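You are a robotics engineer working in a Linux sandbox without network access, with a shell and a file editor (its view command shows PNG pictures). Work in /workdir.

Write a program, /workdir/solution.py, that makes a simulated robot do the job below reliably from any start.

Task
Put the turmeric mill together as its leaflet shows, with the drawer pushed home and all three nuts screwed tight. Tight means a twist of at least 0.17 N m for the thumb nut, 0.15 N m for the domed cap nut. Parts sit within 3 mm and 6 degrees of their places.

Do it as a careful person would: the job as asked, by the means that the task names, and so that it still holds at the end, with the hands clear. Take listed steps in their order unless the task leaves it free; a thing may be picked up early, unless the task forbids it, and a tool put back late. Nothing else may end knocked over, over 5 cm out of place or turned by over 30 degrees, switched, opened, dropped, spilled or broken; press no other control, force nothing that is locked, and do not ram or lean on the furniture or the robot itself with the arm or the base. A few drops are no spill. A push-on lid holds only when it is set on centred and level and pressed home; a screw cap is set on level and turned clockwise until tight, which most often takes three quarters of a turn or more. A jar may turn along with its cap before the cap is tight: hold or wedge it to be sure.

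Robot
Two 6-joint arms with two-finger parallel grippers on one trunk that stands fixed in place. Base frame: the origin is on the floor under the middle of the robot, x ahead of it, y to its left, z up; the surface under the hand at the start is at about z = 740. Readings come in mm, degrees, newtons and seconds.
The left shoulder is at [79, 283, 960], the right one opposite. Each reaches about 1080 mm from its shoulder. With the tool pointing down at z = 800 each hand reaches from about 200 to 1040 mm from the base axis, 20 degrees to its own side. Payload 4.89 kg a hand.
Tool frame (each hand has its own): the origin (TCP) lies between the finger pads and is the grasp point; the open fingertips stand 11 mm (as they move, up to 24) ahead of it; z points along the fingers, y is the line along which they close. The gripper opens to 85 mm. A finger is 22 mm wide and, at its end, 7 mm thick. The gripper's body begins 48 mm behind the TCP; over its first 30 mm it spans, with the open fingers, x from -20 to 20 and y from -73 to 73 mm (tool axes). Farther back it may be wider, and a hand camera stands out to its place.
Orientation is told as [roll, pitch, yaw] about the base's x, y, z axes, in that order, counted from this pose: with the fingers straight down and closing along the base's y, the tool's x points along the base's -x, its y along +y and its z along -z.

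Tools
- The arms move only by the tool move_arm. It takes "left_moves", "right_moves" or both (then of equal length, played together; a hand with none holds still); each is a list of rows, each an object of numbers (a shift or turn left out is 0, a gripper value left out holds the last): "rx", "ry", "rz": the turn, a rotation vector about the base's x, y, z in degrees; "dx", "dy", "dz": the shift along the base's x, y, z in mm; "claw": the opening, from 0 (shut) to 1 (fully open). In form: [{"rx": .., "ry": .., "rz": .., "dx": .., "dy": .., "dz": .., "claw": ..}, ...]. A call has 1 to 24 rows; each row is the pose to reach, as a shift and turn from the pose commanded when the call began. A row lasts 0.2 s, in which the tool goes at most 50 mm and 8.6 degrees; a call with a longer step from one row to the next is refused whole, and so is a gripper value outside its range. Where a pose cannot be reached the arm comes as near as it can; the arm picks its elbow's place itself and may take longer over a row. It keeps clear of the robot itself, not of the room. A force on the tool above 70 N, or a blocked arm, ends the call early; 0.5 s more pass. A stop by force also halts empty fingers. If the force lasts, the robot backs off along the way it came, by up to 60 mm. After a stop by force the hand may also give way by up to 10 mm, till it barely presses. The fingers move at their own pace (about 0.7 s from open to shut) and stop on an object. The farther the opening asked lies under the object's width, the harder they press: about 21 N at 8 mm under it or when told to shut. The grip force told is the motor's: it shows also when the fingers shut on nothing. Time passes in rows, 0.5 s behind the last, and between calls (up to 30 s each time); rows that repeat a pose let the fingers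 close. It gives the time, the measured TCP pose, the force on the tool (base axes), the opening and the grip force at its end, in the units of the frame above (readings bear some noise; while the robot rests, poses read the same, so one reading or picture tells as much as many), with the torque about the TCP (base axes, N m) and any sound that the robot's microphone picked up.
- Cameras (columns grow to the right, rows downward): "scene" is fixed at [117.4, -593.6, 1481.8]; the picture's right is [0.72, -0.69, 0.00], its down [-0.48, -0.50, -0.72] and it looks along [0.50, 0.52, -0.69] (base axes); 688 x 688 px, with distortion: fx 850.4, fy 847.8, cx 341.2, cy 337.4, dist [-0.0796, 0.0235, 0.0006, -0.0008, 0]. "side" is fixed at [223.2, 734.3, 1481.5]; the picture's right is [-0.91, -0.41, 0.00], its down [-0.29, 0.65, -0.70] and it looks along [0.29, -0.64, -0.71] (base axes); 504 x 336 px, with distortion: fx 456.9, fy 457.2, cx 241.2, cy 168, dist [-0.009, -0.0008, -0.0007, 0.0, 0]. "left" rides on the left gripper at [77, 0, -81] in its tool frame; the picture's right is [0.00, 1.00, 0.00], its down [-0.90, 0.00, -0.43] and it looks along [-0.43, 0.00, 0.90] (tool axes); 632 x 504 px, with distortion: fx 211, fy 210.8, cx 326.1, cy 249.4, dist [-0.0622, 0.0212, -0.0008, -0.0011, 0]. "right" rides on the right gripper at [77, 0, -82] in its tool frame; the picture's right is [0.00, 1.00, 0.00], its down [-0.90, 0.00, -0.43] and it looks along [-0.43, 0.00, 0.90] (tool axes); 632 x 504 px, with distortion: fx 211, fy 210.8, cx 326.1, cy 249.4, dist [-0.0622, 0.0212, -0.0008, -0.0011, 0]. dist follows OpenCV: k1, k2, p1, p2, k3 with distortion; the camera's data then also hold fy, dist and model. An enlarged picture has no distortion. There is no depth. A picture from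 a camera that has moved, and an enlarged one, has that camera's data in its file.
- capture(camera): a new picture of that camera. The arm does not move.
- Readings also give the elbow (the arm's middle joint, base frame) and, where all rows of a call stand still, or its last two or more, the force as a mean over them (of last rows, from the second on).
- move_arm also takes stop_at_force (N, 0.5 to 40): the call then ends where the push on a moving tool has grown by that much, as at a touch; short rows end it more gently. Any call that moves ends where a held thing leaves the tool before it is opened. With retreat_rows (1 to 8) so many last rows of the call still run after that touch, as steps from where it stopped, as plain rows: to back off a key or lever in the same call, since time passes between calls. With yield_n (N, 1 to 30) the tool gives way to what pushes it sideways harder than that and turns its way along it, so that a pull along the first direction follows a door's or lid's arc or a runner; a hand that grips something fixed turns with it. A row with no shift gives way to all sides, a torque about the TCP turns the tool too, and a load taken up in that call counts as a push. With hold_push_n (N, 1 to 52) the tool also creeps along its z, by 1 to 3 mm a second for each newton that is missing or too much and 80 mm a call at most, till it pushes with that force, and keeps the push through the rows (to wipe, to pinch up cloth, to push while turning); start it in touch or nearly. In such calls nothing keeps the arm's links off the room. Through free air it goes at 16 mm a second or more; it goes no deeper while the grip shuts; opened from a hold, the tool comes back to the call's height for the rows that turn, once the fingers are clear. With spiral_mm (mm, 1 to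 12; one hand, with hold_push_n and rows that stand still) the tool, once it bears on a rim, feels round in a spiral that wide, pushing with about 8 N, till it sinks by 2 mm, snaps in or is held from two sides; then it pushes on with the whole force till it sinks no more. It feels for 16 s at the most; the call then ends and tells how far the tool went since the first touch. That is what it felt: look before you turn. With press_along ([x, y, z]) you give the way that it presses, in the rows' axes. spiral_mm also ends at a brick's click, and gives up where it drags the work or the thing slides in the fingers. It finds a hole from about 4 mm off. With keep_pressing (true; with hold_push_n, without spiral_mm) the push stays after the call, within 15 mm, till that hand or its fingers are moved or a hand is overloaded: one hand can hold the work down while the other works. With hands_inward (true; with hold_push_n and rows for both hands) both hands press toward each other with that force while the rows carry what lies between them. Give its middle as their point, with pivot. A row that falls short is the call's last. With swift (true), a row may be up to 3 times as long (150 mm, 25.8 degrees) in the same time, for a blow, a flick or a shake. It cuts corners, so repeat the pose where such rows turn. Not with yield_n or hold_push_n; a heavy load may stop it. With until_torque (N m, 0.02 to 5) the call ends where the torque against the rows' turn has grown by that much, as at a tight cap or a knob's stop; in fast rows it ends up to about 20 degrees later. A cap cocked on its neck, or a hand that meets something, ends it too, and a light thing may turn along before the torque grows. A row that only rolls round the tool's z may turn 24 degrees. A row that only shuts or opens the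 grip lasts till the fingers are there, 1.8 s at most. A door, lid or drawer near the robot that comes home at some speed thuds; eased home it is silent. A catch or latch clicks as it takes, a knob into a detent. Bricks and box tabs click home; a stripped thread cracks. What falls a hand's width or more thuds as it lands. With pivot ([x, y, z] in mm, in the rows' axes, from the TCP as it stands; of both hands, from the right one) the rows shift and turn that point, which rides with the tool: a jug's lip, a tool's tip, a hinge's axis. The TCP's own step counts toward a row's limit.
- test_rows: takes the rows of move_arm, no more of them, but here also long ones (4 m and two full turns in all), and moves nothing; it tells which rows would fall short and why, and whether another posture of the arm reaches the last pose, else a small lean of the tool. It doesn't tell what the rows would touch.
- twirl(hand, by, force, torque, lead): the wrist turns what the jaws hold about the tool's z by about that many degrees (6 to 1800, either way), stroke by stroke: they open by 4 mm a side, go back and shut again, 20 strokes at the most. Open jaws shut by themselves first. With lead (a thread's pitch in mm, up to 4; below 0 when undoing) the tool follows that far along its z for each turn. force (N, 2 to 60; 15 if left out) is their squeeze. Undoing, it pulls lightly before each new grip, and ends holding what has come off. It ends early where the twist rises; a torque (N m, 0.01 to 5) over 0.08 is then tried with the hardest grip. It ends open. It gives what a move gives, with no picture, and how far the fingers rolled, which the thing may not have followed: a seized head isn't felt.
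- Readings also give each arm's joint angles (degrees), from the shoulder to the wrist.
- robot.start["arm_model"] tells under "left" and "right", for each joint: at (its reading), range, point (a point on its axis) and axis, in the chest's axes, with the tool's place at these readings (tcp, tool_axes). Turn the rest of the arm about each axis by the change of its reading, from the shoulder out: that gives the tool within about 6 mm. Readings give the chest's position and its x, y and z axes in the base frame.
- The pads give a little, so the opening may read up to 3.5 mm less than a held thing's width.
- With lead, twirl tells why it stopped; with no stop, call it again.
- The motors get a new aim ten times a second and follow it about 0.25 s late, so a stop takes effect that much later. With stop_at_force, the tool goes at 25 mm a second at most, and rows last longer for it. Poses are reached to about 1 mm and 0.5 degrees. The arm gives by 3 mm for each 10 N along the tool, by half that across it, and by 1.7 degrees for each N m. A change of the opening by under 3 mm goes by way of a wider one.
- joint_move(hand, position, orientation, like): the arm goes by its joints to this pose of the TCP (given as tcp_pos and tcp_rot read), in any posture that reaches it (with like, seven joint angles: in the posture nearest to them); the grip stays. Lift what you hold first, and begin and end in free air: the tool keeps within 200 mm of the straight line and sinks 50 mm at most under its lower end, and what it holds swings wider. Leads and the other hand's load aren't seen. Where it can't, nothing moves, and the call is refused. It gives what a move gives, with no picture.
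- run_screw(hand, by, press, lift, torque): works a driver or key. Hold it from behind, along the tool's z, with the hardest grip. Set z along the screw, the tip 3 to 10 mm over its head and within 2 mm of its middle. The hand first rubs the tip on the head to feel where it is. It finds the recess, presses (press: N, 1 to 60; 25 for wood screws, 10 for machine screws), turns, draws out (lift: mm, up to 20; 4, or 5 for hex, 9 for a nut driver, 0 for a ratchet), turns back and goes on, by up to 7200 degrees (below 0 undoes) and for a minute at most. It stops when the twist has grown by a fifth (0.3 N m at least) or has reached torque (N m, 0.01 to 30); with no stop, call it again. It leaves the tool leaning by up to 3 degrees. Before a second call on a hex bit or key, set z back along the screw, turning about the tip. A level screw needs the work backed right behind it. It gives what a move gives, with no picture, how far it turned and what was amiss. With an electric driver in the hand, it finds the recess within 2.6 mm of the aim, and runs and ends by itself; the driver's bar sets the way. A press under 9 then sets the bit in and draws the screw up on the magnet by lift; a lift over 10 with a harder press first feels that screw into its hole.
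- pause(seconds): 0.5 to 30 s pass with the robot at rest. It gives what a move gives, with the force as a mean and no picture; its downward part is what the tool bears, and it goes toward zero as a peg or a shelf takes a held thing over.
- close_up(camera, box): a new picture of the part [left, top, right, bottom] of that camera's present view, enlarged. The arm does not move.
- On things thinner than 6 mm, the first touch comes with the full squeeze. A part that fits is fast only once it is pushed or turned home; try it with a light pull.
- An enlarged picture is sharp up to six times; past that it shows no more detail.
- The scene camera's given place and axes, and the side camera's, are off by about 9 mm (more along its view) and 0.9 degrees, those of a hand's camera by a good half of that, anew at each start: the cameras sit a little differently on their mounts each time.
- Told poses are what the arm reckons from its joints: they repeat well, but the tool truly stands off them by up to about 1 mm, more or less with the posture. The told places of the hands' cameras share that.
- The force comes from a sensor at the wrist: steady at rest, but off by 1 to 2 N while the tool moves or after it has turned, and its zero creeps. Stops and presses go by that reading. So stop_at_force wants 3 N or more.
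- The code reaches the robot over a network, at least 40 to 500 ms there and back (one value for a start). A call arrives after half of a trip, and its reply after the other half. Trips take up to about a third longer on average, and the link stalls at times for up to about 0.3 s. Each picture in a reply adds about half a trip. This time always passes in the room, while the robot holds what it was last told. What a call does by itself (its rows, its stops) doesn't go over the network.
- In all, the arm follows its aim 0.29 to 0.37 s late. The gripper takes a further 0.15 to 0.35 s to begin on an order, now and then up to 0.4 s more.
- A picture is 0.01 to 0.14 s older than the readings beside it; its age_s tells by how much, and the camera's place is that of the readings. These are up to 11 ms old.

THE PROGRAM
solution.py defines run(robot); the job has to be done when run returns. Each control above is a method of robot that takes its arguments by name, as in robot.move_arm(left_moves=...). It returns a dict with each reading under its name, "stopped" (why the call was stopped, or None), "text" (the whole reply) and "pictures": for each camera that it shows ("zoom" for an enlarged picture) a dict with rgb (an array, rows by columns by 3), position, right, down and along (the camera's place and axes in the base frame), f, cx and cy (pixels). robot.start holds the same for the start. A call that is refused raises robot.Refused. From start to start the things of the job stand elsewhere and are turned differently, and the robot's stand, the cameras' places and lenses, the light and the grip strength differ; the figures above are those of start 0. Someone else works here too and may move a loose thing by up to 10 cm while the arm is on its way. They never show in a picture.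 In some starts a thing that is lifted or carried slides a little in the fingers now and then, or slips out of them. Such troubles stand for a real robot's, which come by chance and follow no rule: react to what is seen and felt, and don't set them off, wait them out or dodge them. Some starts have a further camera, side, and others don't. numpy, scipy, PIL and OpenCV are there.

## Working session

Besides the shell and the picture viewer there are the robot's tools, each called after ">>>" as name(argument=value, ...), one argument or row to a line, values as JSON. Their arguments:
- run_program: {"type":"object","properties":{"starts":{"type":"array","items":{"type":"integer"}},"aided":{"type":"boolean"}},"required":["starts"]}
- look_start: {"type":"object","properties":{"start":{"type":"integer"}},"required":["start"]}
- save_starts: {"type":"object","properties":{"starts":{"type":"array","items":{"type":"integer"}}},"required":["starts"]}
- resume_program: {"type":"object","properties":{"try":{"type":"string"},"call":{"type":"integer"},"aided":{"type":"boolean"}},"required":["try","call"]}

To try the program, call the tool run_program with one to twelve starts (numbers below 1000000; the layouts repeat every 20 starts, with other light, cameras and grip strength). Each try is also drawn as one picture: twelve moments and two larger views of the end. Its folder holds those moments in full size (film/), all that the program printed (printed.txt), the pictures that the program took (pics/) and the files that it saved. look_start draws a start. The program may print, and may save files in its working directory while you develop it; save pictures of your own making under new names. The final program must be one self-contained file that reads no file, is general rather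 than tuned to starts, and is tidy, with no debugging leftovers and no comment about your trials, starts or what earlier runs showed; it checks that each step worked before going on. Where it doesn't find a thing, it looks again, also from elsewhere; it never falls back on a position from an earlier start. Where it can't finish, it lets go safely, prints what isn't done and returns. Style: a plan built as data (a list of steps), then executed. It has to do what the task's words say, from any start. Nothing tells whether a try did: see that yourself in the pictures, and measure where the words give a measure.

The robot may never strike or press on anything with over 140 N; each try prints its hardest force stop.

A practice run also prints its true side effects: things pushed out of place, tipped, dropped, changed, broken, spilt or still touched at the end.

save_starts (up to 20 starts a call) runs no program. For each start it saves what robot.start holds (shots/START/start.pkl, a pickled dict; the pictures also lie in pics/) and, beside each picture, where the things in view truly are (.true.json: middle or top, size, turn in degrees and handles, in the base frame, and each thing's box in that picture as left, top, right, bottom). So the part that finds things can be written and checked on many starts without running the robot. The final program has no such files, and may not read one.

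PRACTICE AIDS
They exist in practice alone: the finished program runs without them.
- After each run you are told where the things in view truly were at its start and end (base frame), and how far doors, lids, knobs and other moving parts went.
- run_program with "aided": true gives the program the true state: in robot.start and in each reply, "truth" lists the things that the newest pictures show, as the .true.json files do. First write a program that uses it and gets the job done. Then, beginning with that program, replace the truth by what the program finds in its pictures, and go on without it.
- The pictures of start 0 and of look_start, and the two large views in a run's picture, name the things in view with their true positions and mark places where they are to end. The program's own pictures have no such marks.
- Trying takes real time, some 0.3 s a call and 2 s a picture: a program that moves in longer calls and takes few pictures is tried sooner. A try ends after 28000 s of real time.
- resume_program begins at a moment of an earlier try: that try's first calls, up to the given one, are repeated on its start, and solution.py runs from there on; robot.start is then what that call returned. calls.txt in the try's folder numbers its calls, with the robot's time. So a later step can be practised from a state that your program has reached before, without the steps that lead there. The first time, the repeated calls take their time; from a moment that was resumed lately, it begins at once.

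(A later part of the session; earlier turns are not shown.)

>>> run_program(
  starts=[110,111,112,113,114,115,116,117,118,119,120,121],
  aided=false,
)

```text
start 110: the program ran to its end; ended at 917 s after 393 calls; force stops 0; side effects: none; picture: runs/030_start110/film.png
truly, at the start (base frame, mm): mill box middle [459.0, -49.0, 787.0], turned 72.0 degrees; mill drawer middle [642.0, 54.0, 761.0], turned 113.0 degrees; ring burr middle [786.0, 135.0, 755.0], turned -92.0 degrees; burr shaft middle [751.0, 47.0, 803.0], turned -110.0 degrees; mill hopper middle [623.0, -314.0, 766.0], turned -82.0 degrees; hopper lid middle [508.0, 151.0, 753.0], turned 16.0 degrees; grind collar middle [653.0, -53.0, 746.0], turned 177.0 degrees; mill crank middle [746.0, -321.0, 758.0], turned -80.0 degrees; thumb nut middle [440.0, -269.0, 748.0], turned 99.0 degrees; thumb nut middle [535.0, -457.0, 748.0], turned 31.0 degrees; domed cap nut middle [487.0, -375.0, 750.0], turned -119.0 degrees; day turntable middle [690.0, -525.0, 767.0], turned -90.0 degrees; bearing ring middle [825.0, -615.0, 746.0], turned -90.0 degrees
truly, at the end (base frame, mm): mill box middle [459.0, -49.0, 787.0], turned 72.0 degrees; mill drawer middle [489.0, -59.0, 773.0], turned 72.0 degrees; ring burr middle [460.0, -49.0, 815.0], turned -95.0 degrees; burr shaft middle [458.0, -49.0, 863.0], turned -106.0 degrees; mill hopper middle [459.0, -49.0, 844.0], turned -108.0 degrees; hopper lid middle [459.0, -49.0, 876.0], turned 13.0 degrees; grind collar middle [459.0, -48.0, 896.0], turned 175.0 degrees; mill crank middle [469.0, -13.0, 922.0], turned 73.0 degrees; thumb nut middle [495.0, -119.0, 830.0], turned -99.0 degrees; thumb nut middle [423.0, 21.0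, 830.0], turned 60.0 degrees; domed cap nut middle [458.0, -49.0, 924.0], turned 124.0 degrees; day turntable middle [690.0, -525.0, 767.0], turned -90.0 degrees
The mill is put together.

start 111: the program ran to its end; ended at 800 s after 374 calls; force stops 0; side effects: none; picture: runs/030_start111/film.png
truly, at the start (base frame, mm): mill box middle [569.0, 34.0, 787.0], turned -102.0 degrees; mill drawer middle [493.0, 203.0, 761.0], turned -92.0 degrees; ring burr middle [717.0, 242.0, 755.0], turned -78.0 degrees; burr shaft middle [654.0, 212.0, 803.0], turned -105.0 degrees; mill hopper middle [598.0, -158.0, 766.0], turned -77.0 degrees; hopper lid middle [458.0, 313.0, 753.0], turned -79.0 degrees; grind collar middle [587.0, 301.0, 746.0], turned 89.0 degrees; mill crank middle [729.0, -110.0, 758.0], turned -69.0 degrees; thumb nut middle [340.0, 76.0, 748.0], turned 46.0 degrees; thumb nut middle [730.0, 20.0, 748.0], turned -18.0 degrees; domed cap nut middle [452.0, -146.0, 750.0], turned 106.0 degrees; day turntable middle [590.0, -375.0, 767.0], turned -90.0 degrees; bearing ring middle [725.0, -465.0, 746.0], turned -90.0 degrees; mill leaflet middle [877.0, 54.0, 873.0], turned -91.0 degrees; column sleeve middle [722.0, -542.0, 764.0], turned -90.0 degrees
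truly, at the end (base frame, mm): mill box middle [569.0, 34.0, 787.0], turned -102.0 degrees; mill drawer middle [538.0, 40.0, 773.0], turned -102.0 degrees; ring burr middle [570.0, 34.0, 815.0], turned -75.0 degrees; burr shaft middle [569.0, 34.0, 863.0], turned 80.0 degrees; mill hopper middle [569.0, 34.0, 844.0], turned -103.0 degrees; hopper lid middle [569.0, 34.0, 876.0], turned -70.0 degrees; grind collar middle [569.0, 34.0, 896.0], turned 92.0 degrees; mill crank middle [561.0, -3.0, 922.0], turned -102.0 degrees; thumb nut middle [612.0, -33.0, 830.0], turned -101.0 degrees; thumb nut middle [526.0, 101.0, 830.0], turned -18.0 degrees; domed cap nut middle [569.0, 34.0, 924.0], turned -141.0 degrees; day turntable middle [590.0, -375.0, 767.0], turned -90.0 degrees; carousel foot middle [590.0, -590.0, 815.0], turned -90.0 degrees; column sleeve middle [722.0, -542.0, 764.0], turned -90.0 degrees; ginger shot bottle middle [615.0, -718.0, 782.0], turned -99.0 degrees; bearing ring middle [725.0, -465.0, 746.0], turned -90.0 degrees
The mill is put together.

start 112: the program ran to its end; ended at 852 s after 392 calls; force stops 0; side effects: none; picture: runs/030_start112/film.png
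truly, at the start (base frame, mm): mill box middle [631.0, -42.0, 787.0], turned -90.0 degrees; mill drawer middle [610.0, 131.0, 761.0], turned -84.0 degrees; ring burr middle [628.0, 227.0, 755.0], turned 112.0 degrees; burr shaft middle [745.0, 4.0, 803.0], turned -113.0 degrees; mill hopper middle [619.0, -230.0, 766.0], turned -94.0 degrees; hopper lid middle [755.0, 305.0, 753.0], turned 66.0 degrees; grind collar middle [724.0, 97.0, 746.0], turned 22.0 degrees; mill crank middle [770.0, -106.0, 758.0], turned -64.0 degrees; thumb nut middle [417.0, -94.0, 748.0], turned 3.0 degrees; thumb nut middle [477.0, 30.0, 748.0], turned 63.0 degrees; domed cap nut middle [410.0, 43.0, 750.0], turned -87.0 degrees; day turntable middle [640.0, -425.0, 767.0], turned -90.0 degrees; bearing ring middle [775.0, -515.0, 746.0], turned -90.0 degrees
truly, at the end (base frame, mm): mill box middle [630.0, -42.0, 787.0], turned -90.0 degrees; mill drawer middle [599.0, -42.0, 773.0], turned -90.0 degrees; ring burr middle [631.0, -42.0, 815.0], turned 111.0 degrees; burr shaft middle [631.0, -42.0, 863.0], turned -90.0 degrees; mill hopper middle [630.0, -42.0, 844.0], turned -90.0 degrees; hopper lid middle [631.0, -42.0, 876.0], turned 70.0 degrees; grind collar middle [631.0, -42.0, 896.0], turned 21.0 degrees; mill crank middle [631.0, -81.0, 922.0], turned -90.0 degrees; thumb nut middle [575.0, 14.0, 830.0], turned 3.0 degrees; thumb nut middle [686.0, -98.0, 830.0], turned -87.0 degrees; domed cap nut middle [631.0, -42.0, 924.0], turned -41.0 degrees; day turntable middle [640.0, -425.0, 767.0], turned -90.0 degrees; carousel foot middle [640.0, -640.0, 815.0], turned -90.0 degrees; bearing ring middle [775.0, -515.0, 746.0], turned -90.0 degrees; column sleeve middle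 [772.0, -592.0, 764.0], turned -90.0 degrees
The mill is put together.

start 113: the program ran to its end; ended at 1192 s after 470 calls; force stops 0; side effects: none; picture: runs/030_start113/film.png
truly, at the start (base frame, mm): mill box middle [663.0, -25.0, 787.0], turned 72.0 degrees; mill drawer middle [774.0, 136.0, 761.0], turned 98.0 degrees; ring burr middle [651.0, 160.0, 755.0], turned -106.0 degrees; burr shaft middle [792.0, 47.0, 803.0], turned -80.0 degrees; mill hopper middle [743.0, -248.0, 766.0], turned -107.0 degrees; hopper lid middle [613.0, 283.0, 753.0], turned 45.0 degrees; grind collar middle [789.0, 271.0, 746.0], turned 135.0 degrees; mill crank middle [567.0, -247.0, 758.0], turned 51.0 degrees; thumb nut middle [830.0, -13.0, 748.0], turned -10.0 degrees; thumb nut middle [590.0, 105.0, 748.0], turned -83.0 degrees; domed cap nut middle [469.0, -202.0, 750.0], turned 163.0 degrees; day turntable middle [690.0, -475.0, 767.0], turned -90.0 degrees; bearing ring middle [825.0, -565.0, 746.0], turned -90.0 degrees
truly, at the end (base frame, mm): mill box middle [662.0, -26.0, 787.0], turned 73.0 degrees; mill drawer middle [692.0, -36.0, 773.0], turned 73.0 degrees; ring burr middle [663.0, -26.0, 815.0], turned -107.0 degrees; burr shaft middle [661.0, -26.0, 863.0], turned -111.0 degrees; mill hopper middle [663.0, -26.0, 844.0], turned -108.0 degrees; hopper lid middle [662.0, -26.0, 876.0], turned 42.0 degrees; grind collar middle [662.0, -25.0, 896.0], turned 141.0 degrees; mill crank middle [672.0, 11.0, 922.0], turned 72.0 degrees; thumb nut middle [626.0, 44.0, 830.0], turned -72.0 degrees; thumb nut middle [699.0, -96.0, 830.0], turned 102.0 degrees; domed cap nut middle [661.0, -26.0, 924.0], turned 64.0 degrees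; day turntable middle [690.0, -475.0, 767.0], turned -90.0 degrees; carousel foot middle [690.0, -690.0, 815.0], turned -90.0 degrees
Could not slide the drawer in: the drawer has slid in the fingers.
Could not slide the drawer in: the drawer caught on the box.
Could not set the ring burr in: the ring burr has slipped out of the fingers.
Could not put the collar on: the collar has slipped out of the fingers.
Could not put the crank on: the crank has slipped out of the fingers.
The mill is put together.

start 114: the program ran to its end; ended at 844 s after 367 calls; force stops 0; side effects: none; picture: runs/030_start114/film.png
truly, at the start (base frame, mm): mill box middle [507.0, 39.0, 787.0], turned -85.0 degrees; mill drawer middle [562.0, 329.0, 761.0], turned 105.0 degrees; ring burr middle [531.0, 174.0, 755.0], turned -19.0 degrees; burr shaft middle [708.0, 246.0, 803.0], turned -56.0 degrees; mill hopper middle [682.0, -89.0, 766.0], turned -96.0 degrees; hopper lid middle [747.0, 355.0, 753.0], turned 120.0 degrees; grind collar middle [822.0, 172.0, 746.0], turned 80.0 degrees; mill crank middle [814.0, -67.0, 758.0], turned 104.0 degrees; thumb nut middle [852.0, -168.0, 748.0], turned 127.0 degrees; thumb nut middle [752.0, 80.0, 748.0], turned 122.0 degrees; domed cap nut middle [642.0, 36.0, 750.0], turned 131.0 degrees; day turntable middle [690.0, -325.0, 767.0], turned -90.0 degrees; bearing ring middle [825.0, -415.0, 746.0], turned -90.0 degrees; column sleeve middle [822.0, -492.0, 764.0], turned -90.0 degrees; carousel foot middle [690.0, -540.0, 815.0], turned -90.0 degrees
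truly, at the end (base frame, mm): mill box middle [507.0, 38.0, 787.0], turned -85.0 degrees; mill drawer middle [475.0, 35.0, 773.0], turned -85.0 degrees; ring burr middle [506.0, 38.0, 815.0], turned -14.0 degrees; burr shaft middle [508.0, 39.0, 863.0], turned -29.0 degrees; mill hopper middle [506.0, 38.0, 844.0], turned -85.0 degrees; hopper lid middle [507.0, 38.0, 876.0], turned 125.0 degrees; grind collar middle [507.0, 38.0, 896.0], turned 86.0 degrees; mill crank middle [510.0, 0.0, 922.0], turned -85.0 degrees; thumb nut middle [446.0, 89.0, 830.0], turned 113.0 degrees; thumb nut middle [567.0, -13.0, 830.0], turned -38.0 degrees; domed cap nut middle [508.0, 38.0, 924.0], turned -122.0 degrees; carousel foot middle [690.0, -540.0, 815.0], turned -90.0 degrees; day turntable middle [690.0, -325.0, 767.0], turned -90.0 degrees; ginger shot bottle middle [715.0, -668.0, 782.0], turned -99.0 degrees
The mill is put together.

start 115: the program ran to its end; ended at 975 s after 386 calls; force stops 0; side effects: none; picture: runs/030_start115/film.png
truly, at the start (base frame, mm): mill box middle [619.0, -29.0, 787.0], turned 178.0 degrees; mill drawer middle [681.0, 164.0, 761.0], turned -65.0 degrees; ring burr middle [587.0, 317.0, 755.0], turned -75.0 degrees; burr shaft middle [787.0, 126.0, 803.0], turned -65.0 degrees; mill hopper middle [658.0, -219.0, 766.0], turned -95.0 degrees; hopper lid middle [518.0, 187.0, 753.0], turned -36.0 degrees; grind collar middle [799.0, 14.0, 746.0], turned -94.0 degrees; mill crank middle [817.0, -83.0, 758.0], turned -78.0 degrees; thumb nut middle [739.0, -77.0, 748.0], turned 43.0 degrees; thumb nut middle [792.0, -247.0, 748.0], turned 145.0 degrees; domed cap nut middle [467.0, -95.0, 750.0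], turned 51.0 degrees; day turntable middle [690.0, -425.0, 767.0], turned -90.0 degrees
truly, at the end (base frame, mm): mill box middle [618.0, -29.0, 787.0], turned 177.0 degrees; mill drawer middle [619.0, 2.0, 773.0], turned 177.0 degrees; ring burr middle [619.0, -30.0, 815.0], turned -78.0 degrees; burr shaft middle [619.0, -29.0, 863.0], turned 0.0 degrees; mill hopper middle [619.0, -29.0, 844.0], turned 177.0 degrees; hopper lid middle [619.0, -29.0, 876.0], turned -38.0 degrees; grind collar middle [618.0, -29.0, 896.0], turned -97.0 degrees; mill crank middle [581.0, -26.0, 922.0], turned 177.0 degrees; thumb nut middle [676.0, 24.0, 830.0], turned 99.0 degrees; thumb nut middle [560.0, -83.0, 830.0], turned -145.0 degrees; domed cap nut middle [619.0, -29.0, 924.0], turned 110.0 degrees; day turntable middle [690.0, -425.0, 767.0], turned -90.0 degrees; carousel foot middle [690.0, -640.0, 815.0], turned -90.0 degrees
Could not put the lid on: the lid has slid in the fingers.
The mill is put together.

start 116: the program ran to its end; ended at 829 s after 414 calls; force stops 0; side effects: none; picture: runs/030_start116/film.png
truly, at the start (base frame, mm): mill box middle [619.0, 119.0, 787.0], turned -101.0 degrees; mill drawer middle [518.0, 280.0, 761.0], turned 87.0 degrees; ring burr middle [716.0, 282.0, 755.0], turned 18.0 degrees; burr shaft middle [748.0, 202.0, 803.0], turned -75.0 degrees; mill hopper middle [606.0, -97.0, 766.0], turned -115.0 degrees; hopper lid middle [720.0, 417.0, 753.0], turned 53.0 degrees; grind collar middle [419.0, 162.0, 746.0], turned -64.0 degrees; mill crank middle [751.0, -84.0, 758.0], turned -85.0 degrees; thumb nut middle [444.0, 52.0, 748.0], turned 97.0 degrees; thumb nut middle [418.0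, 6.0, 748.0], turned 8.0 degrees; domed cap nut middle [469.0, -253.0, 750.0], turned -9.0 degrees; day turntable middle [640.0, -325.0, 767.0], turned -90.0 degrees; mill leaflet middle [900.0, 115.0, 873.0], turned -85.0 degrees; compress cloth middle [823.0, 725.0, 749.0], its own corners [[712.0, 869.0, 741.0], [906.0, 867.0, 744.0], [918.0, 597.0, 741.0], [719.0, 589.0, 741.0]], 45% lying open
truly, at the end (base frame, mm): mill box middle [619.0, 119.0, 787.0], turned -102.0 degrees; mill drawer middle [588.0, 125.0, 773.0], turned -102.0 degrees; ring burr middle [619.0, 119.0, 815.0], turned 21.0 degrees; burr shaft middle [619.0, 120.0, 863.0], turned 82.0 degrees; mill hopper middle [619.0, 119.0, 844.0], turned -102.0 degrees; hopper lid middle [619.0, 119.0, 876.0], turned 57.0 degrees; grind collar middle [619.0, 119.0, 896.0], turned -64.0 degrees; mill crank middle [611.0, 83.0, 922.0], turned -102.0 degrees; thumb nut middle [662.0, 53.0, 830.0], turned -58.0 degrees; thumb nut middle [575.0, 185.0, 830.0], turned -17.0 degrees; domed cap nut middle [619.0, 120.0, 924.0], turned 88.0 degrees; carousel foot middle [640.0, -540.0, 815.0], turned -90.0 degrees; day turntable middle [640.0, -325.0, 767.0], turned -90.0 degrees; column sleeve middle [772.0, -492.0, 764.0], turned -90.0 degrees; turmeric shot bottle middle [665.0, -736.0, 782.0], turned -88.0 degrees; bearing ring middle [775.0, -415.0, 746.0], turned -90.0 degrees
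The mill is put together.

start 117: the program ran to its end; ended at 949 s after 416 calls; force stops 0; side effects: none; picture: runs/030_start117/film.png
truly, at the start (base frame, mm): mill box middle [631.0, -19.0, 787.0], turned -86.0 degrees; mill drawer middle [633.0, 289.0, 761.0], turned 168.0 degrees; ring burr middle [497.0, 101.0, 755.0], turned 112.0 degrees; burr shaft middle [643.0, 133.0, 803.0], turned -75.0 degrees; mill hopper middle [631.0, -223.0, 766.0], turned -81.0 degrees; hopper lid middle [763.0, 309.0, 753.0], turned 45.0 degrees; grind collar middle [455.0, 190.0, 746.0], turned -119.0 degrees; mill crank middle [759.0, -146.0, 758.0], turned -89.0 degrees; thumb nut middle [745.0, 21.0, 748.0], turned 7.0 degrees; thumb nut middle [745.0, -254.0, 748.0], turned 178.0 degrees; domed cap nut middle [503.0, -95.0, 750.0], turned -52.0 degrees; day turntable middle [640.0, -425.0, 767.0], turned -90.0 degrees
truly, at the end (base frame, mm): mill box middle [631.0, -19.0, 787.0], turned -86.0 degrees; mill drawer middle [599.0, -21.0, 773.0], turned -86.0 degrees; ring burr middle [630.0, -19.0, 815.0], turned 115.0 degrees; burr shaft middle [632.0, -19.0, 863.0], turned 94.0 degrees; mill hopper middle [630.0, -19.0, 844.0], turned -87.0 degrees; hopper lid middle [631.0, -19.0, 876.0], turned 48.0 degrees; grind collar middle [631.0, -19.0, 896.0], turned -115.0 degrees; mill crank middle [634.0, -57.0, 922.0], turned -87.0 degrees; thumb nut middle [690.0, -71.0, 830.0], turned 175.0 degrees; thumb nut middle [571.0, 34.0, 830.0], turned -177.0 degrees; domed cap nut middle [632.0, -19.0, 924.0], turned 75.0 degrees; day turntable middle [640.0, -425.0, 767.0], turned -90.0 degrees; carousel foot middle [640.0, -640.0,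 815.0], turned -90.0 degrees; bearing ring middle [775.0, -515.0, 746.0], turned -90.0 degrees; column sleeve middle [772.0, -592.0, 764.0], turned -90.0 degrees
Could not slide the drawer in: the drawer has slid in the fingers.
The mill is put together.

start 118: the program ran to its end; ended at 1010 s after 478 calls; force stops 0; side effects: none; picture: runs/030_start118/film.png
truly, at the start (base frame, mm): mill box middle [668.0, -58.0, 787.0], turned -92.0 degrees; mill drawer middle [497.0, -171.0, 761.0], turned 37.0 degrees; ring burr middle [557.0, 179.0, 755.0], turned 35.0 degrees; burr shaft middle [814.0, -52.0, 803.0], turned -75.0 degrees; mill hopper middle [679.0, -266.0, 766.0], turned -74.0 degrees; hopper lid middle [723.0, 225.0, 753.0], turned -122.0 degrees; grind collar middle [534.0, 13.0, 746.0], turned -134.0 degrees; mill crank middle [797.0, -264.0, 758.0], turned -92.0 degrees; thumb nut middle [848.0, -264.0, 748.0], turned -16.0 degrees; thumb nut middle [530.0, -59.0, 748.0], turned 76.0 degrees; domed cap nut middle [474.0, -297.0, 750.0], turned -2.0 degrees; day turntable middle [690.0, -475.0, 767.0], turned -90.0 degrees; bearing ring middle [825.0, -565.0, 746.0], turned -90.0 degrees; carousel foot middle [690.0, -690.0, 815.0], turned -90.0 degrees; column sleeve middle [822.0, -642.0, 764.0], turned -90.0 degrees; ginger shot bottle middle [715.0, -818.0, 782.0], turned -99.0 degrees
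truly, at the end (base frame, mm): mill box middle [668.0, -58.0, 787.0], turned -92.0 degrees; mill drawer middle [636.0, -57.0, 773.0], turned -92.0 degrees; ring burr middle [668.0, -57.0, 815.0], turned 122.0 degrees; burr shaft middle [668.0, -59.0, 863.0], turned 90.0 degrees; mill hopper middle [667.0, -57.0, 844.0], turned -92.0 degrees; hopper lid middle [668.0, -58.0, 876.0], turned -124.0 degrees; grind collar middle [668.0, -58.0, 896.0], turned -136.0 degrees; mill crank middle [667.0, -98.0, 922.0], turned -91.0 degrees; thumb nut middle [722.0, -116.0, 830.0], turned 156.0 degrees; thumb nut middle [614.0, 0.0, 830.0], turned 77.0 degrees; domed cap nut middle [668.0, -59.0, 924.0], turned 67.0 degrees; day turntable middle [690.0, -475.0, 767.0], turned -90.0 degrees; carousel foot middle [690.0, -690.0, 815.0], turned -90.0 degrees
Could not set the ring burr in: the ring burr did not go in.
Could not stand the burr shaft in it: the burr shaft has slid in the fingers.
Could not point the crank as the leaflet shows: the crank does not sit right.
Could not point the crank as the leaflet shows: the crank does not sit right.
Could not point the crank as the leaflet shows: the crank does not sit right.
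Could not point the crank as the leaflet shows: the crank does not sit right.
Could not point the crank as the leaflet shows: the crank does not sit right.
Could not point the crank as the leaflet shows: the crank does not sit right.
Could not point the crank as the leaflet shows: the crank does not sit right.
Could not point the crank as the leaflet shows: the crank does not sit right.
Could not point the crank as the leaflet shows: the crank does not sit right.
Could not point the crank as the leaflet shows: the crank does not sit right.
Could not point the crank as the leaflet shows: the crank does not sit right.
Could not point the crank as the leaflet shows: the crank does not sit right.
Could not point the crank as the leaflet shows: the crank does not sit right.
Could not point the crank as the leaflet shows: the crank does not sit right.
Not done: point the crank as the leaflet shows.

start 119: the program ran to its end; ended at 798 s after 383 calls; force stops 0; side effects: none; picture: runs/030_start119/film.png
truly, at the start (base frame, mm): mill box middle [682.0, -16.0, 787.0], turned -87.0 degrees; mill drawer middle [869.0, 235.0, 761.0], turned 20.0 degrees; ring burr middle [577.0, 130.0, 755.0], turned 18.0 degrees; burr shaft middle [753.0, 110.0, 803.0], turned -118.0 degrees; mill hopper middle [689.0, -267.0, 766.0], turned -105.0 degrees; hopper lid middle [640.0, 276.0, 753.0], turned -107.0 degrees; grind collar middle [435.0, 146.0, 746.0], turned -148.0 degrees; mill crank middle [831.0, -251.0, 758.0], turned -93.0 degrees; thumb nut middle [770.0, -146.0, 748.0], turned 166.0 degrees; thumb nut middle [529.0, -254.0, 748.0], turned 140.0 degrees; domed cap nut middle [460.0, -170.0, 750.0], turned -19.0 degrees; day turntable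 middle [690.0, -475.0, 767.0], turned -90.0 degrees
truly, at the end (base frame, mm): mill box middle [682.0, -16.0, 787.0], turned -88.0 degrees; mill drawer middle [650.0, -17.0, 773.0], turned -88.0 degrees; ring burr middle [681.0, -16.0, 815.0], turned 20.0 degrees; burr shaft middle [682.0, -15.0, 863.0], turned 31.0 degrees; mill hopper middle [682.0, -16.0, 844.0], turned -87.0 degrees; hopper lid middle [682.0, -16.0, 876.0], turned -105.0 degrees; grind collar middle [681.0, -16.0, 896.0], turned -146.0 degrees; mill crank middle [684.0, -54.0, 922.0], turned -88.0 degrees; thumb nut middle [740.0, -70.0, 830.0], turned -10.0 degrees; thumb nut middle [623.0, 38.0, 830.0], turned 162.0 degrees; domed cap nut middle [682.0, -15.0, 924.0], turned 102.0 degrees; day turntable middle [690.0, -475.0, 767.0], turned -90.0 degrees; carousel foot middle [690.0, -690.0, 815.0], turned -90.0 degrees
The mill is put together.

start 120: the program ran to its end; ended at 1807 s after 818 calls; force stops 0; side effects: none; picture: runs/030_start120/film.png
truly, at the start (base frame, mm): mill box middle [568.0, -17.0, 787.0], turned -97.0 degrees; mill drawer middle [603.0, 161.0, 761.0], turned -9.0 degrees; ring burr middle [437.0, 213.0, 755.0], turned 56.0 degrees; burr shaft middle [729.0, 121.0, 803.0], turned -95.0 degrees; mill hopper middle [541.0, -196.0, 766.0], turned -96.0 degrees; hopper lid middle [547.0, 312.0, 753.0], turned 160.0 degrees; grind collar middle [708.0, 204.0, 746.0], turned -127.0 degrees; mill crank middle [701.0, -150.0, 758.0], turned 114.0 degrees; thumb nut middle [357.0, -22.0, 748.0], turned 46.0 degrees; thumb nut middle [415.0, -140.0, 748.0], turned 44.0 degrees; domed cap nut middle [446.0, 17.0, 750.0], turned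 -54.0 degrees; day turntable middle [590.0, -425.0, 767.0], turned -90.0 degrees; compress cloth middle [773.0, 625.0, 749.0], its own corners [[662.0, 769.0, 741.0], [856.0, 767.0, 744.0], [868.0, 497.0, 741.0], [669.0, 489.0, 741.0]], 45% lying open; mill leaflet middle [874.0, -99.0, 873.0], turned -92.0 degrees
truly, at the end (base frame, mm): mill box middle [568.0, -17.0, 787.0], turned -97.0 degrees; mill drawer middle [537.0, -14.0, 773.0], turned -97.0 degrees; ring burr middle [569.0, -18.0, 815.0], turned 49.0 degrees; burr shaft middle [615.0, -18.0, 827.0], turned -13.0 degrees; mill hopper middle [541.0, -196.0, 766.0], turned -96.0 degrees; hopper lid middle [547.0, 312.0, 753.0], turned 160.0 degrees; grind collar middle [708.0, 204.0, 746.0], turned -127.0 degrees; mill crank middle [701.0, -150.0, 758.0], turned 114.0 degrees; thumb nut middle [357.0, -22.0, 748.0], turned 46.0 degrees; thumb nut middle [415.0, -140.0, 748.0], turned 44.0 degrees; domed cap nut middle [470.0, 103.0, 750.0], turned -54.0 degrees; day turntable middle [590.0, -425.0, 767.0], turned -90.0 degrees; carousel foot middle [590.0, -640.0, 815.0], turned -90.0 degrees; bearing ring middle [725.0, -515.0, 746.0], turned -90.0 degrees; ginger shot bottle middle [615.0, -768.0, 782.0], turned -99.0 degrees
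Could not slide the drawer in: the drawer has slipped out of the fingers.
Could not stand the burr shaft in it: the burr shaft has slipped out of the fingers.
Could not stand the burr shaft in it: the right arm fell short.
Could not stand the burr shaft in it: the burr shaft could not be taken.
Could not stand the burr shaft in it: the burr shaft could not be taken.
Could not stand the burr shaft in it: the burr shaft could not be taken.
Not done: stand the burr shaft in it; set the hopper on its studs; screw the first thumb nut tight; screw the second thumb nut tight; put the lid on; put the collar on; put the crank on; screw the cap nut tight; point the crank as the leaflet shows.

start 121: the program ran to its end; ended at 1029 s after 447 calls; force stops 0; side effects: none; picture: runs/030_start121/film.png
truly, at the start (base frame, mm): mill box middle [606.0, -118.0, 787.0], turned -94.0 degrees; mill drawer middle [637.0, 83.0, 761.0], turned -76.0 degrees; ring burr middle [755.0, 79.0, 755.0], turned -18.0 degrees; burr shaft middle [777.0, -25.0, 803.0], turned -71.0 degrees; mill hopper middle [646.0, -312.0, 766.0], turned -92.0 degrees; hopper lid middle [389.0, 64.0, 753.0], turned -94.0 degrees; grind collar middle [422.0, -142.0, 746.0], turned -90.0 degrees; mill crank middle [753.0, -232.0, 758.0], turned -86.0 degrees; thumb nut middle [721.0, -8.0, 748.0], turned -147.0 degrees; thumb nut middle [722.0, -88.0, 748.0], turned -50.0 degrees; domed cap nut middle [486.0, -241.0, 750.0], turned -75.0 degrees; day turntable middle [640.0, -525.0, 767.0], turned -90.0 degrees
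truly, at the end (base frame, mm): mill box middle [606.0, -118.0, 787.0], turned -94.0 degrees; mill drawer middle [574.0, -116.0, 773.0], turned -94.0 degrees; ring burr middle [607.0, -118.0, 815.0], turned -34.0 degrees; burr shaft middle [607.0, -118.0, 863.0], turned 83.0 degrees; mill hopper middle [606.0, -118.0, 844.0], turned -94.0 degrees; hopper lid middle [607.0, -118.0, 876.0], turned -98.0 degrees; grind collar middle [607.0, -118.0, 896.0], turned -95.0 degrees; mill crank middle [602.0, -156.0, 922.0], turned -98.0 degrees; thumb nut middle [554.0, -58.0, 830.0], turned -169.0 degrees; thumb nut middle [658.0, -178.0, 830.0], turned -62.0 degrees; domed cap nut middle [607.0, -118.0, 924.0], turned 5.0 degrees; day turntable middle [640.0, -525.0, 767.0], turned -90.0 degrees; carousel foot middle [640.0, -740.0, 815.0], turned -90.0 degrees
Could not point the crank as the leaflet shows: the crank does not sit right.
Could not point the crank as the leaflet shows: the crank does not sit right.
Could not point the crank as the leaflet shows: the crank does not sit right.
Could not point the crank as the leaflet shows: the crank does not sit right.
Could not point the crank as the leaflet shows: the crank does not sit right.
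Could not point the crank as the leaflet shows: the crank does not sit right.
Could not point the crank as the leaflet shows: the crank does not sit right.
Could not point the crank as the leaflet shows: the crank does not sit right.
Could not point the crank as the leaflet shows: the crank does not sit right.
Could not point the crank as the leaflet shows: the crank does not sit right.
Could not point the crank as the leaflet shows: the crank does not sit right.
Could not point the crank as the leaflet shows: the crank does not sit right.
Could not point the crank as the leaflet shows: the crank does not sit right.
Could not point the crank as the leaflet shows: the crank does not sit right.
Not done: point the crank as the leaflet shows.
```

```bash
cd /workdir/runs; ls 030_start118 | head; ls 030_start118/pics | tail -8; tail -22 030_start118/calls.txt | cut -c1-200; ls 030_start121/pics | tail -4; cat 030_start118/pics/$(ls 030_start118/pics | grep json | tail -1)
```

```text
calls.txt
film
film.png
pics
printed.txt
solution.py
515_zoom.json
515_zoom.png
519_zoom.json
519_zoom.png
523_zoom.json
523_zoom.png
527_zoom.json
527_zoom.png
457 983.5 s move_arm
458 984.8 s move_arm
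459 985.0 s close_up
460 986.4 s move_arm
461 987.6 s move_arm
462 988.9 s move_arm
463 989.1 s close_up
464 990.4 s move_arm
465 991.7 s move_arm
466 992.9 s move_arm
467 993.1 s close_up
468 994.4 s move_arm
469 995.7 s move_arm
470 996.9 s move_arm
471 997.1 s close_up
472 998.4 s move_arm
473 999.7 s move_arm
474 1001.0 s move_arm
475 1001.2 s close_up
476 1002.5 s move_arm
477 1003.8 s move_arm
478 1009.4 s move_arm
493_zoom.json
493_zoom.png
497_zoom.json
497_zoom.png
{"position": [745.1, -62.5, 1111.9], "right": [-0.028, -0.9996, -0.0031], "down": [-0.9021, 0.0239, 0.4308], "along": [-0.4305, 0.0149, -0.9025], "f": 511.9, "cx": 293.3, "cy": 344.6, "age_s": 0.021}
```

```bash
cd /workdir; ls runs | tail -30; wc -l my/src/*.py; cat runs/030_start118/printed.txt | tail -30; cat runs/030_start120/printed.txt | tail -30
```

```text
028_start89
028_start90
028_start93
028_start94
028_start95
028_start96
028_start97
028_start98
029_start200
029_start201
029_start202
029_start203
029_start204
029_start205
029_start206
029_start207
029_start208
029_start209
030_start110
030_start111
030_start112
030_start113
030_start114
030_start115
030_start116
030_start117
030_start118
030_start119
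030_start120
030_start121
    92 my/src/10_head.py
   366 my/src/20_shapes.py
   394 my/src/30_vision.py
   292 my/src/40_arm.py
   412 my/src/50_bench.py
   471 my/src/60_job.py
    51 my/src/70_plan.py
  2078 total
Could not set the ring burr in: the ring burr did not go in.
Could not stand the burr shaft in it: the burr shaft has slid in the fingers.
Could not point the crank as the leaflet shows: the crank does not sit right.
Could not point the crank as the leaflet shows: the crank does not sit right.
Could not point the crank as the leaflet shows: the crank does not sit right.
Could not point the crank as the leaflet shows: the crank does not sit right.
Could not point the crank as the leaflet shows: the crank does not sit right.
Could not point the crank as the leaflet shows: the crank does not sit right.
Could not point the crank as the leaflet shows: the crank does not sit right.
Could not point the crank as the leaflet shows: the crank does not sit right.
Could not point the crank as the leaflet shows: the crank does not sit right.
Could not point the crank as the leaflet shows: the crank does not sit right.
Could not point the crank as the leaflet shows: the crank does not sit right.
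Could not point the crank as the leaflet shows: the crank does not sit right.
Could not point the crank as the leaflet shows: the crank does not sit right.
Could not point the crank as the leaflet shows: the crank does not sit right.
Not done: point the crank as the leaflet shows.
Could not slide the drawer in: the drawer has slipped out of the fingers.
Could not stand the burr shaft in it: the burr shaft has slipped out of the fingers.
Could not stand the burr shaft in it: the right arm fell short.
Could not stand the burr shaft in it: the burr shaft could not be taken.
Could not stand the burr shaft in it: the burr shaft could not be taken.
Could not stand the burr shaft in it: the burr shaft could not be taken.
Not done: stand the burr shaft in it; set the hopper on its studs; screw the first thumb nut tight; screw the second thumb nut tight; put the lid on; put the collar on; put the crank on; screw the cap nut tight; point the crank as the leaflet shows.
```

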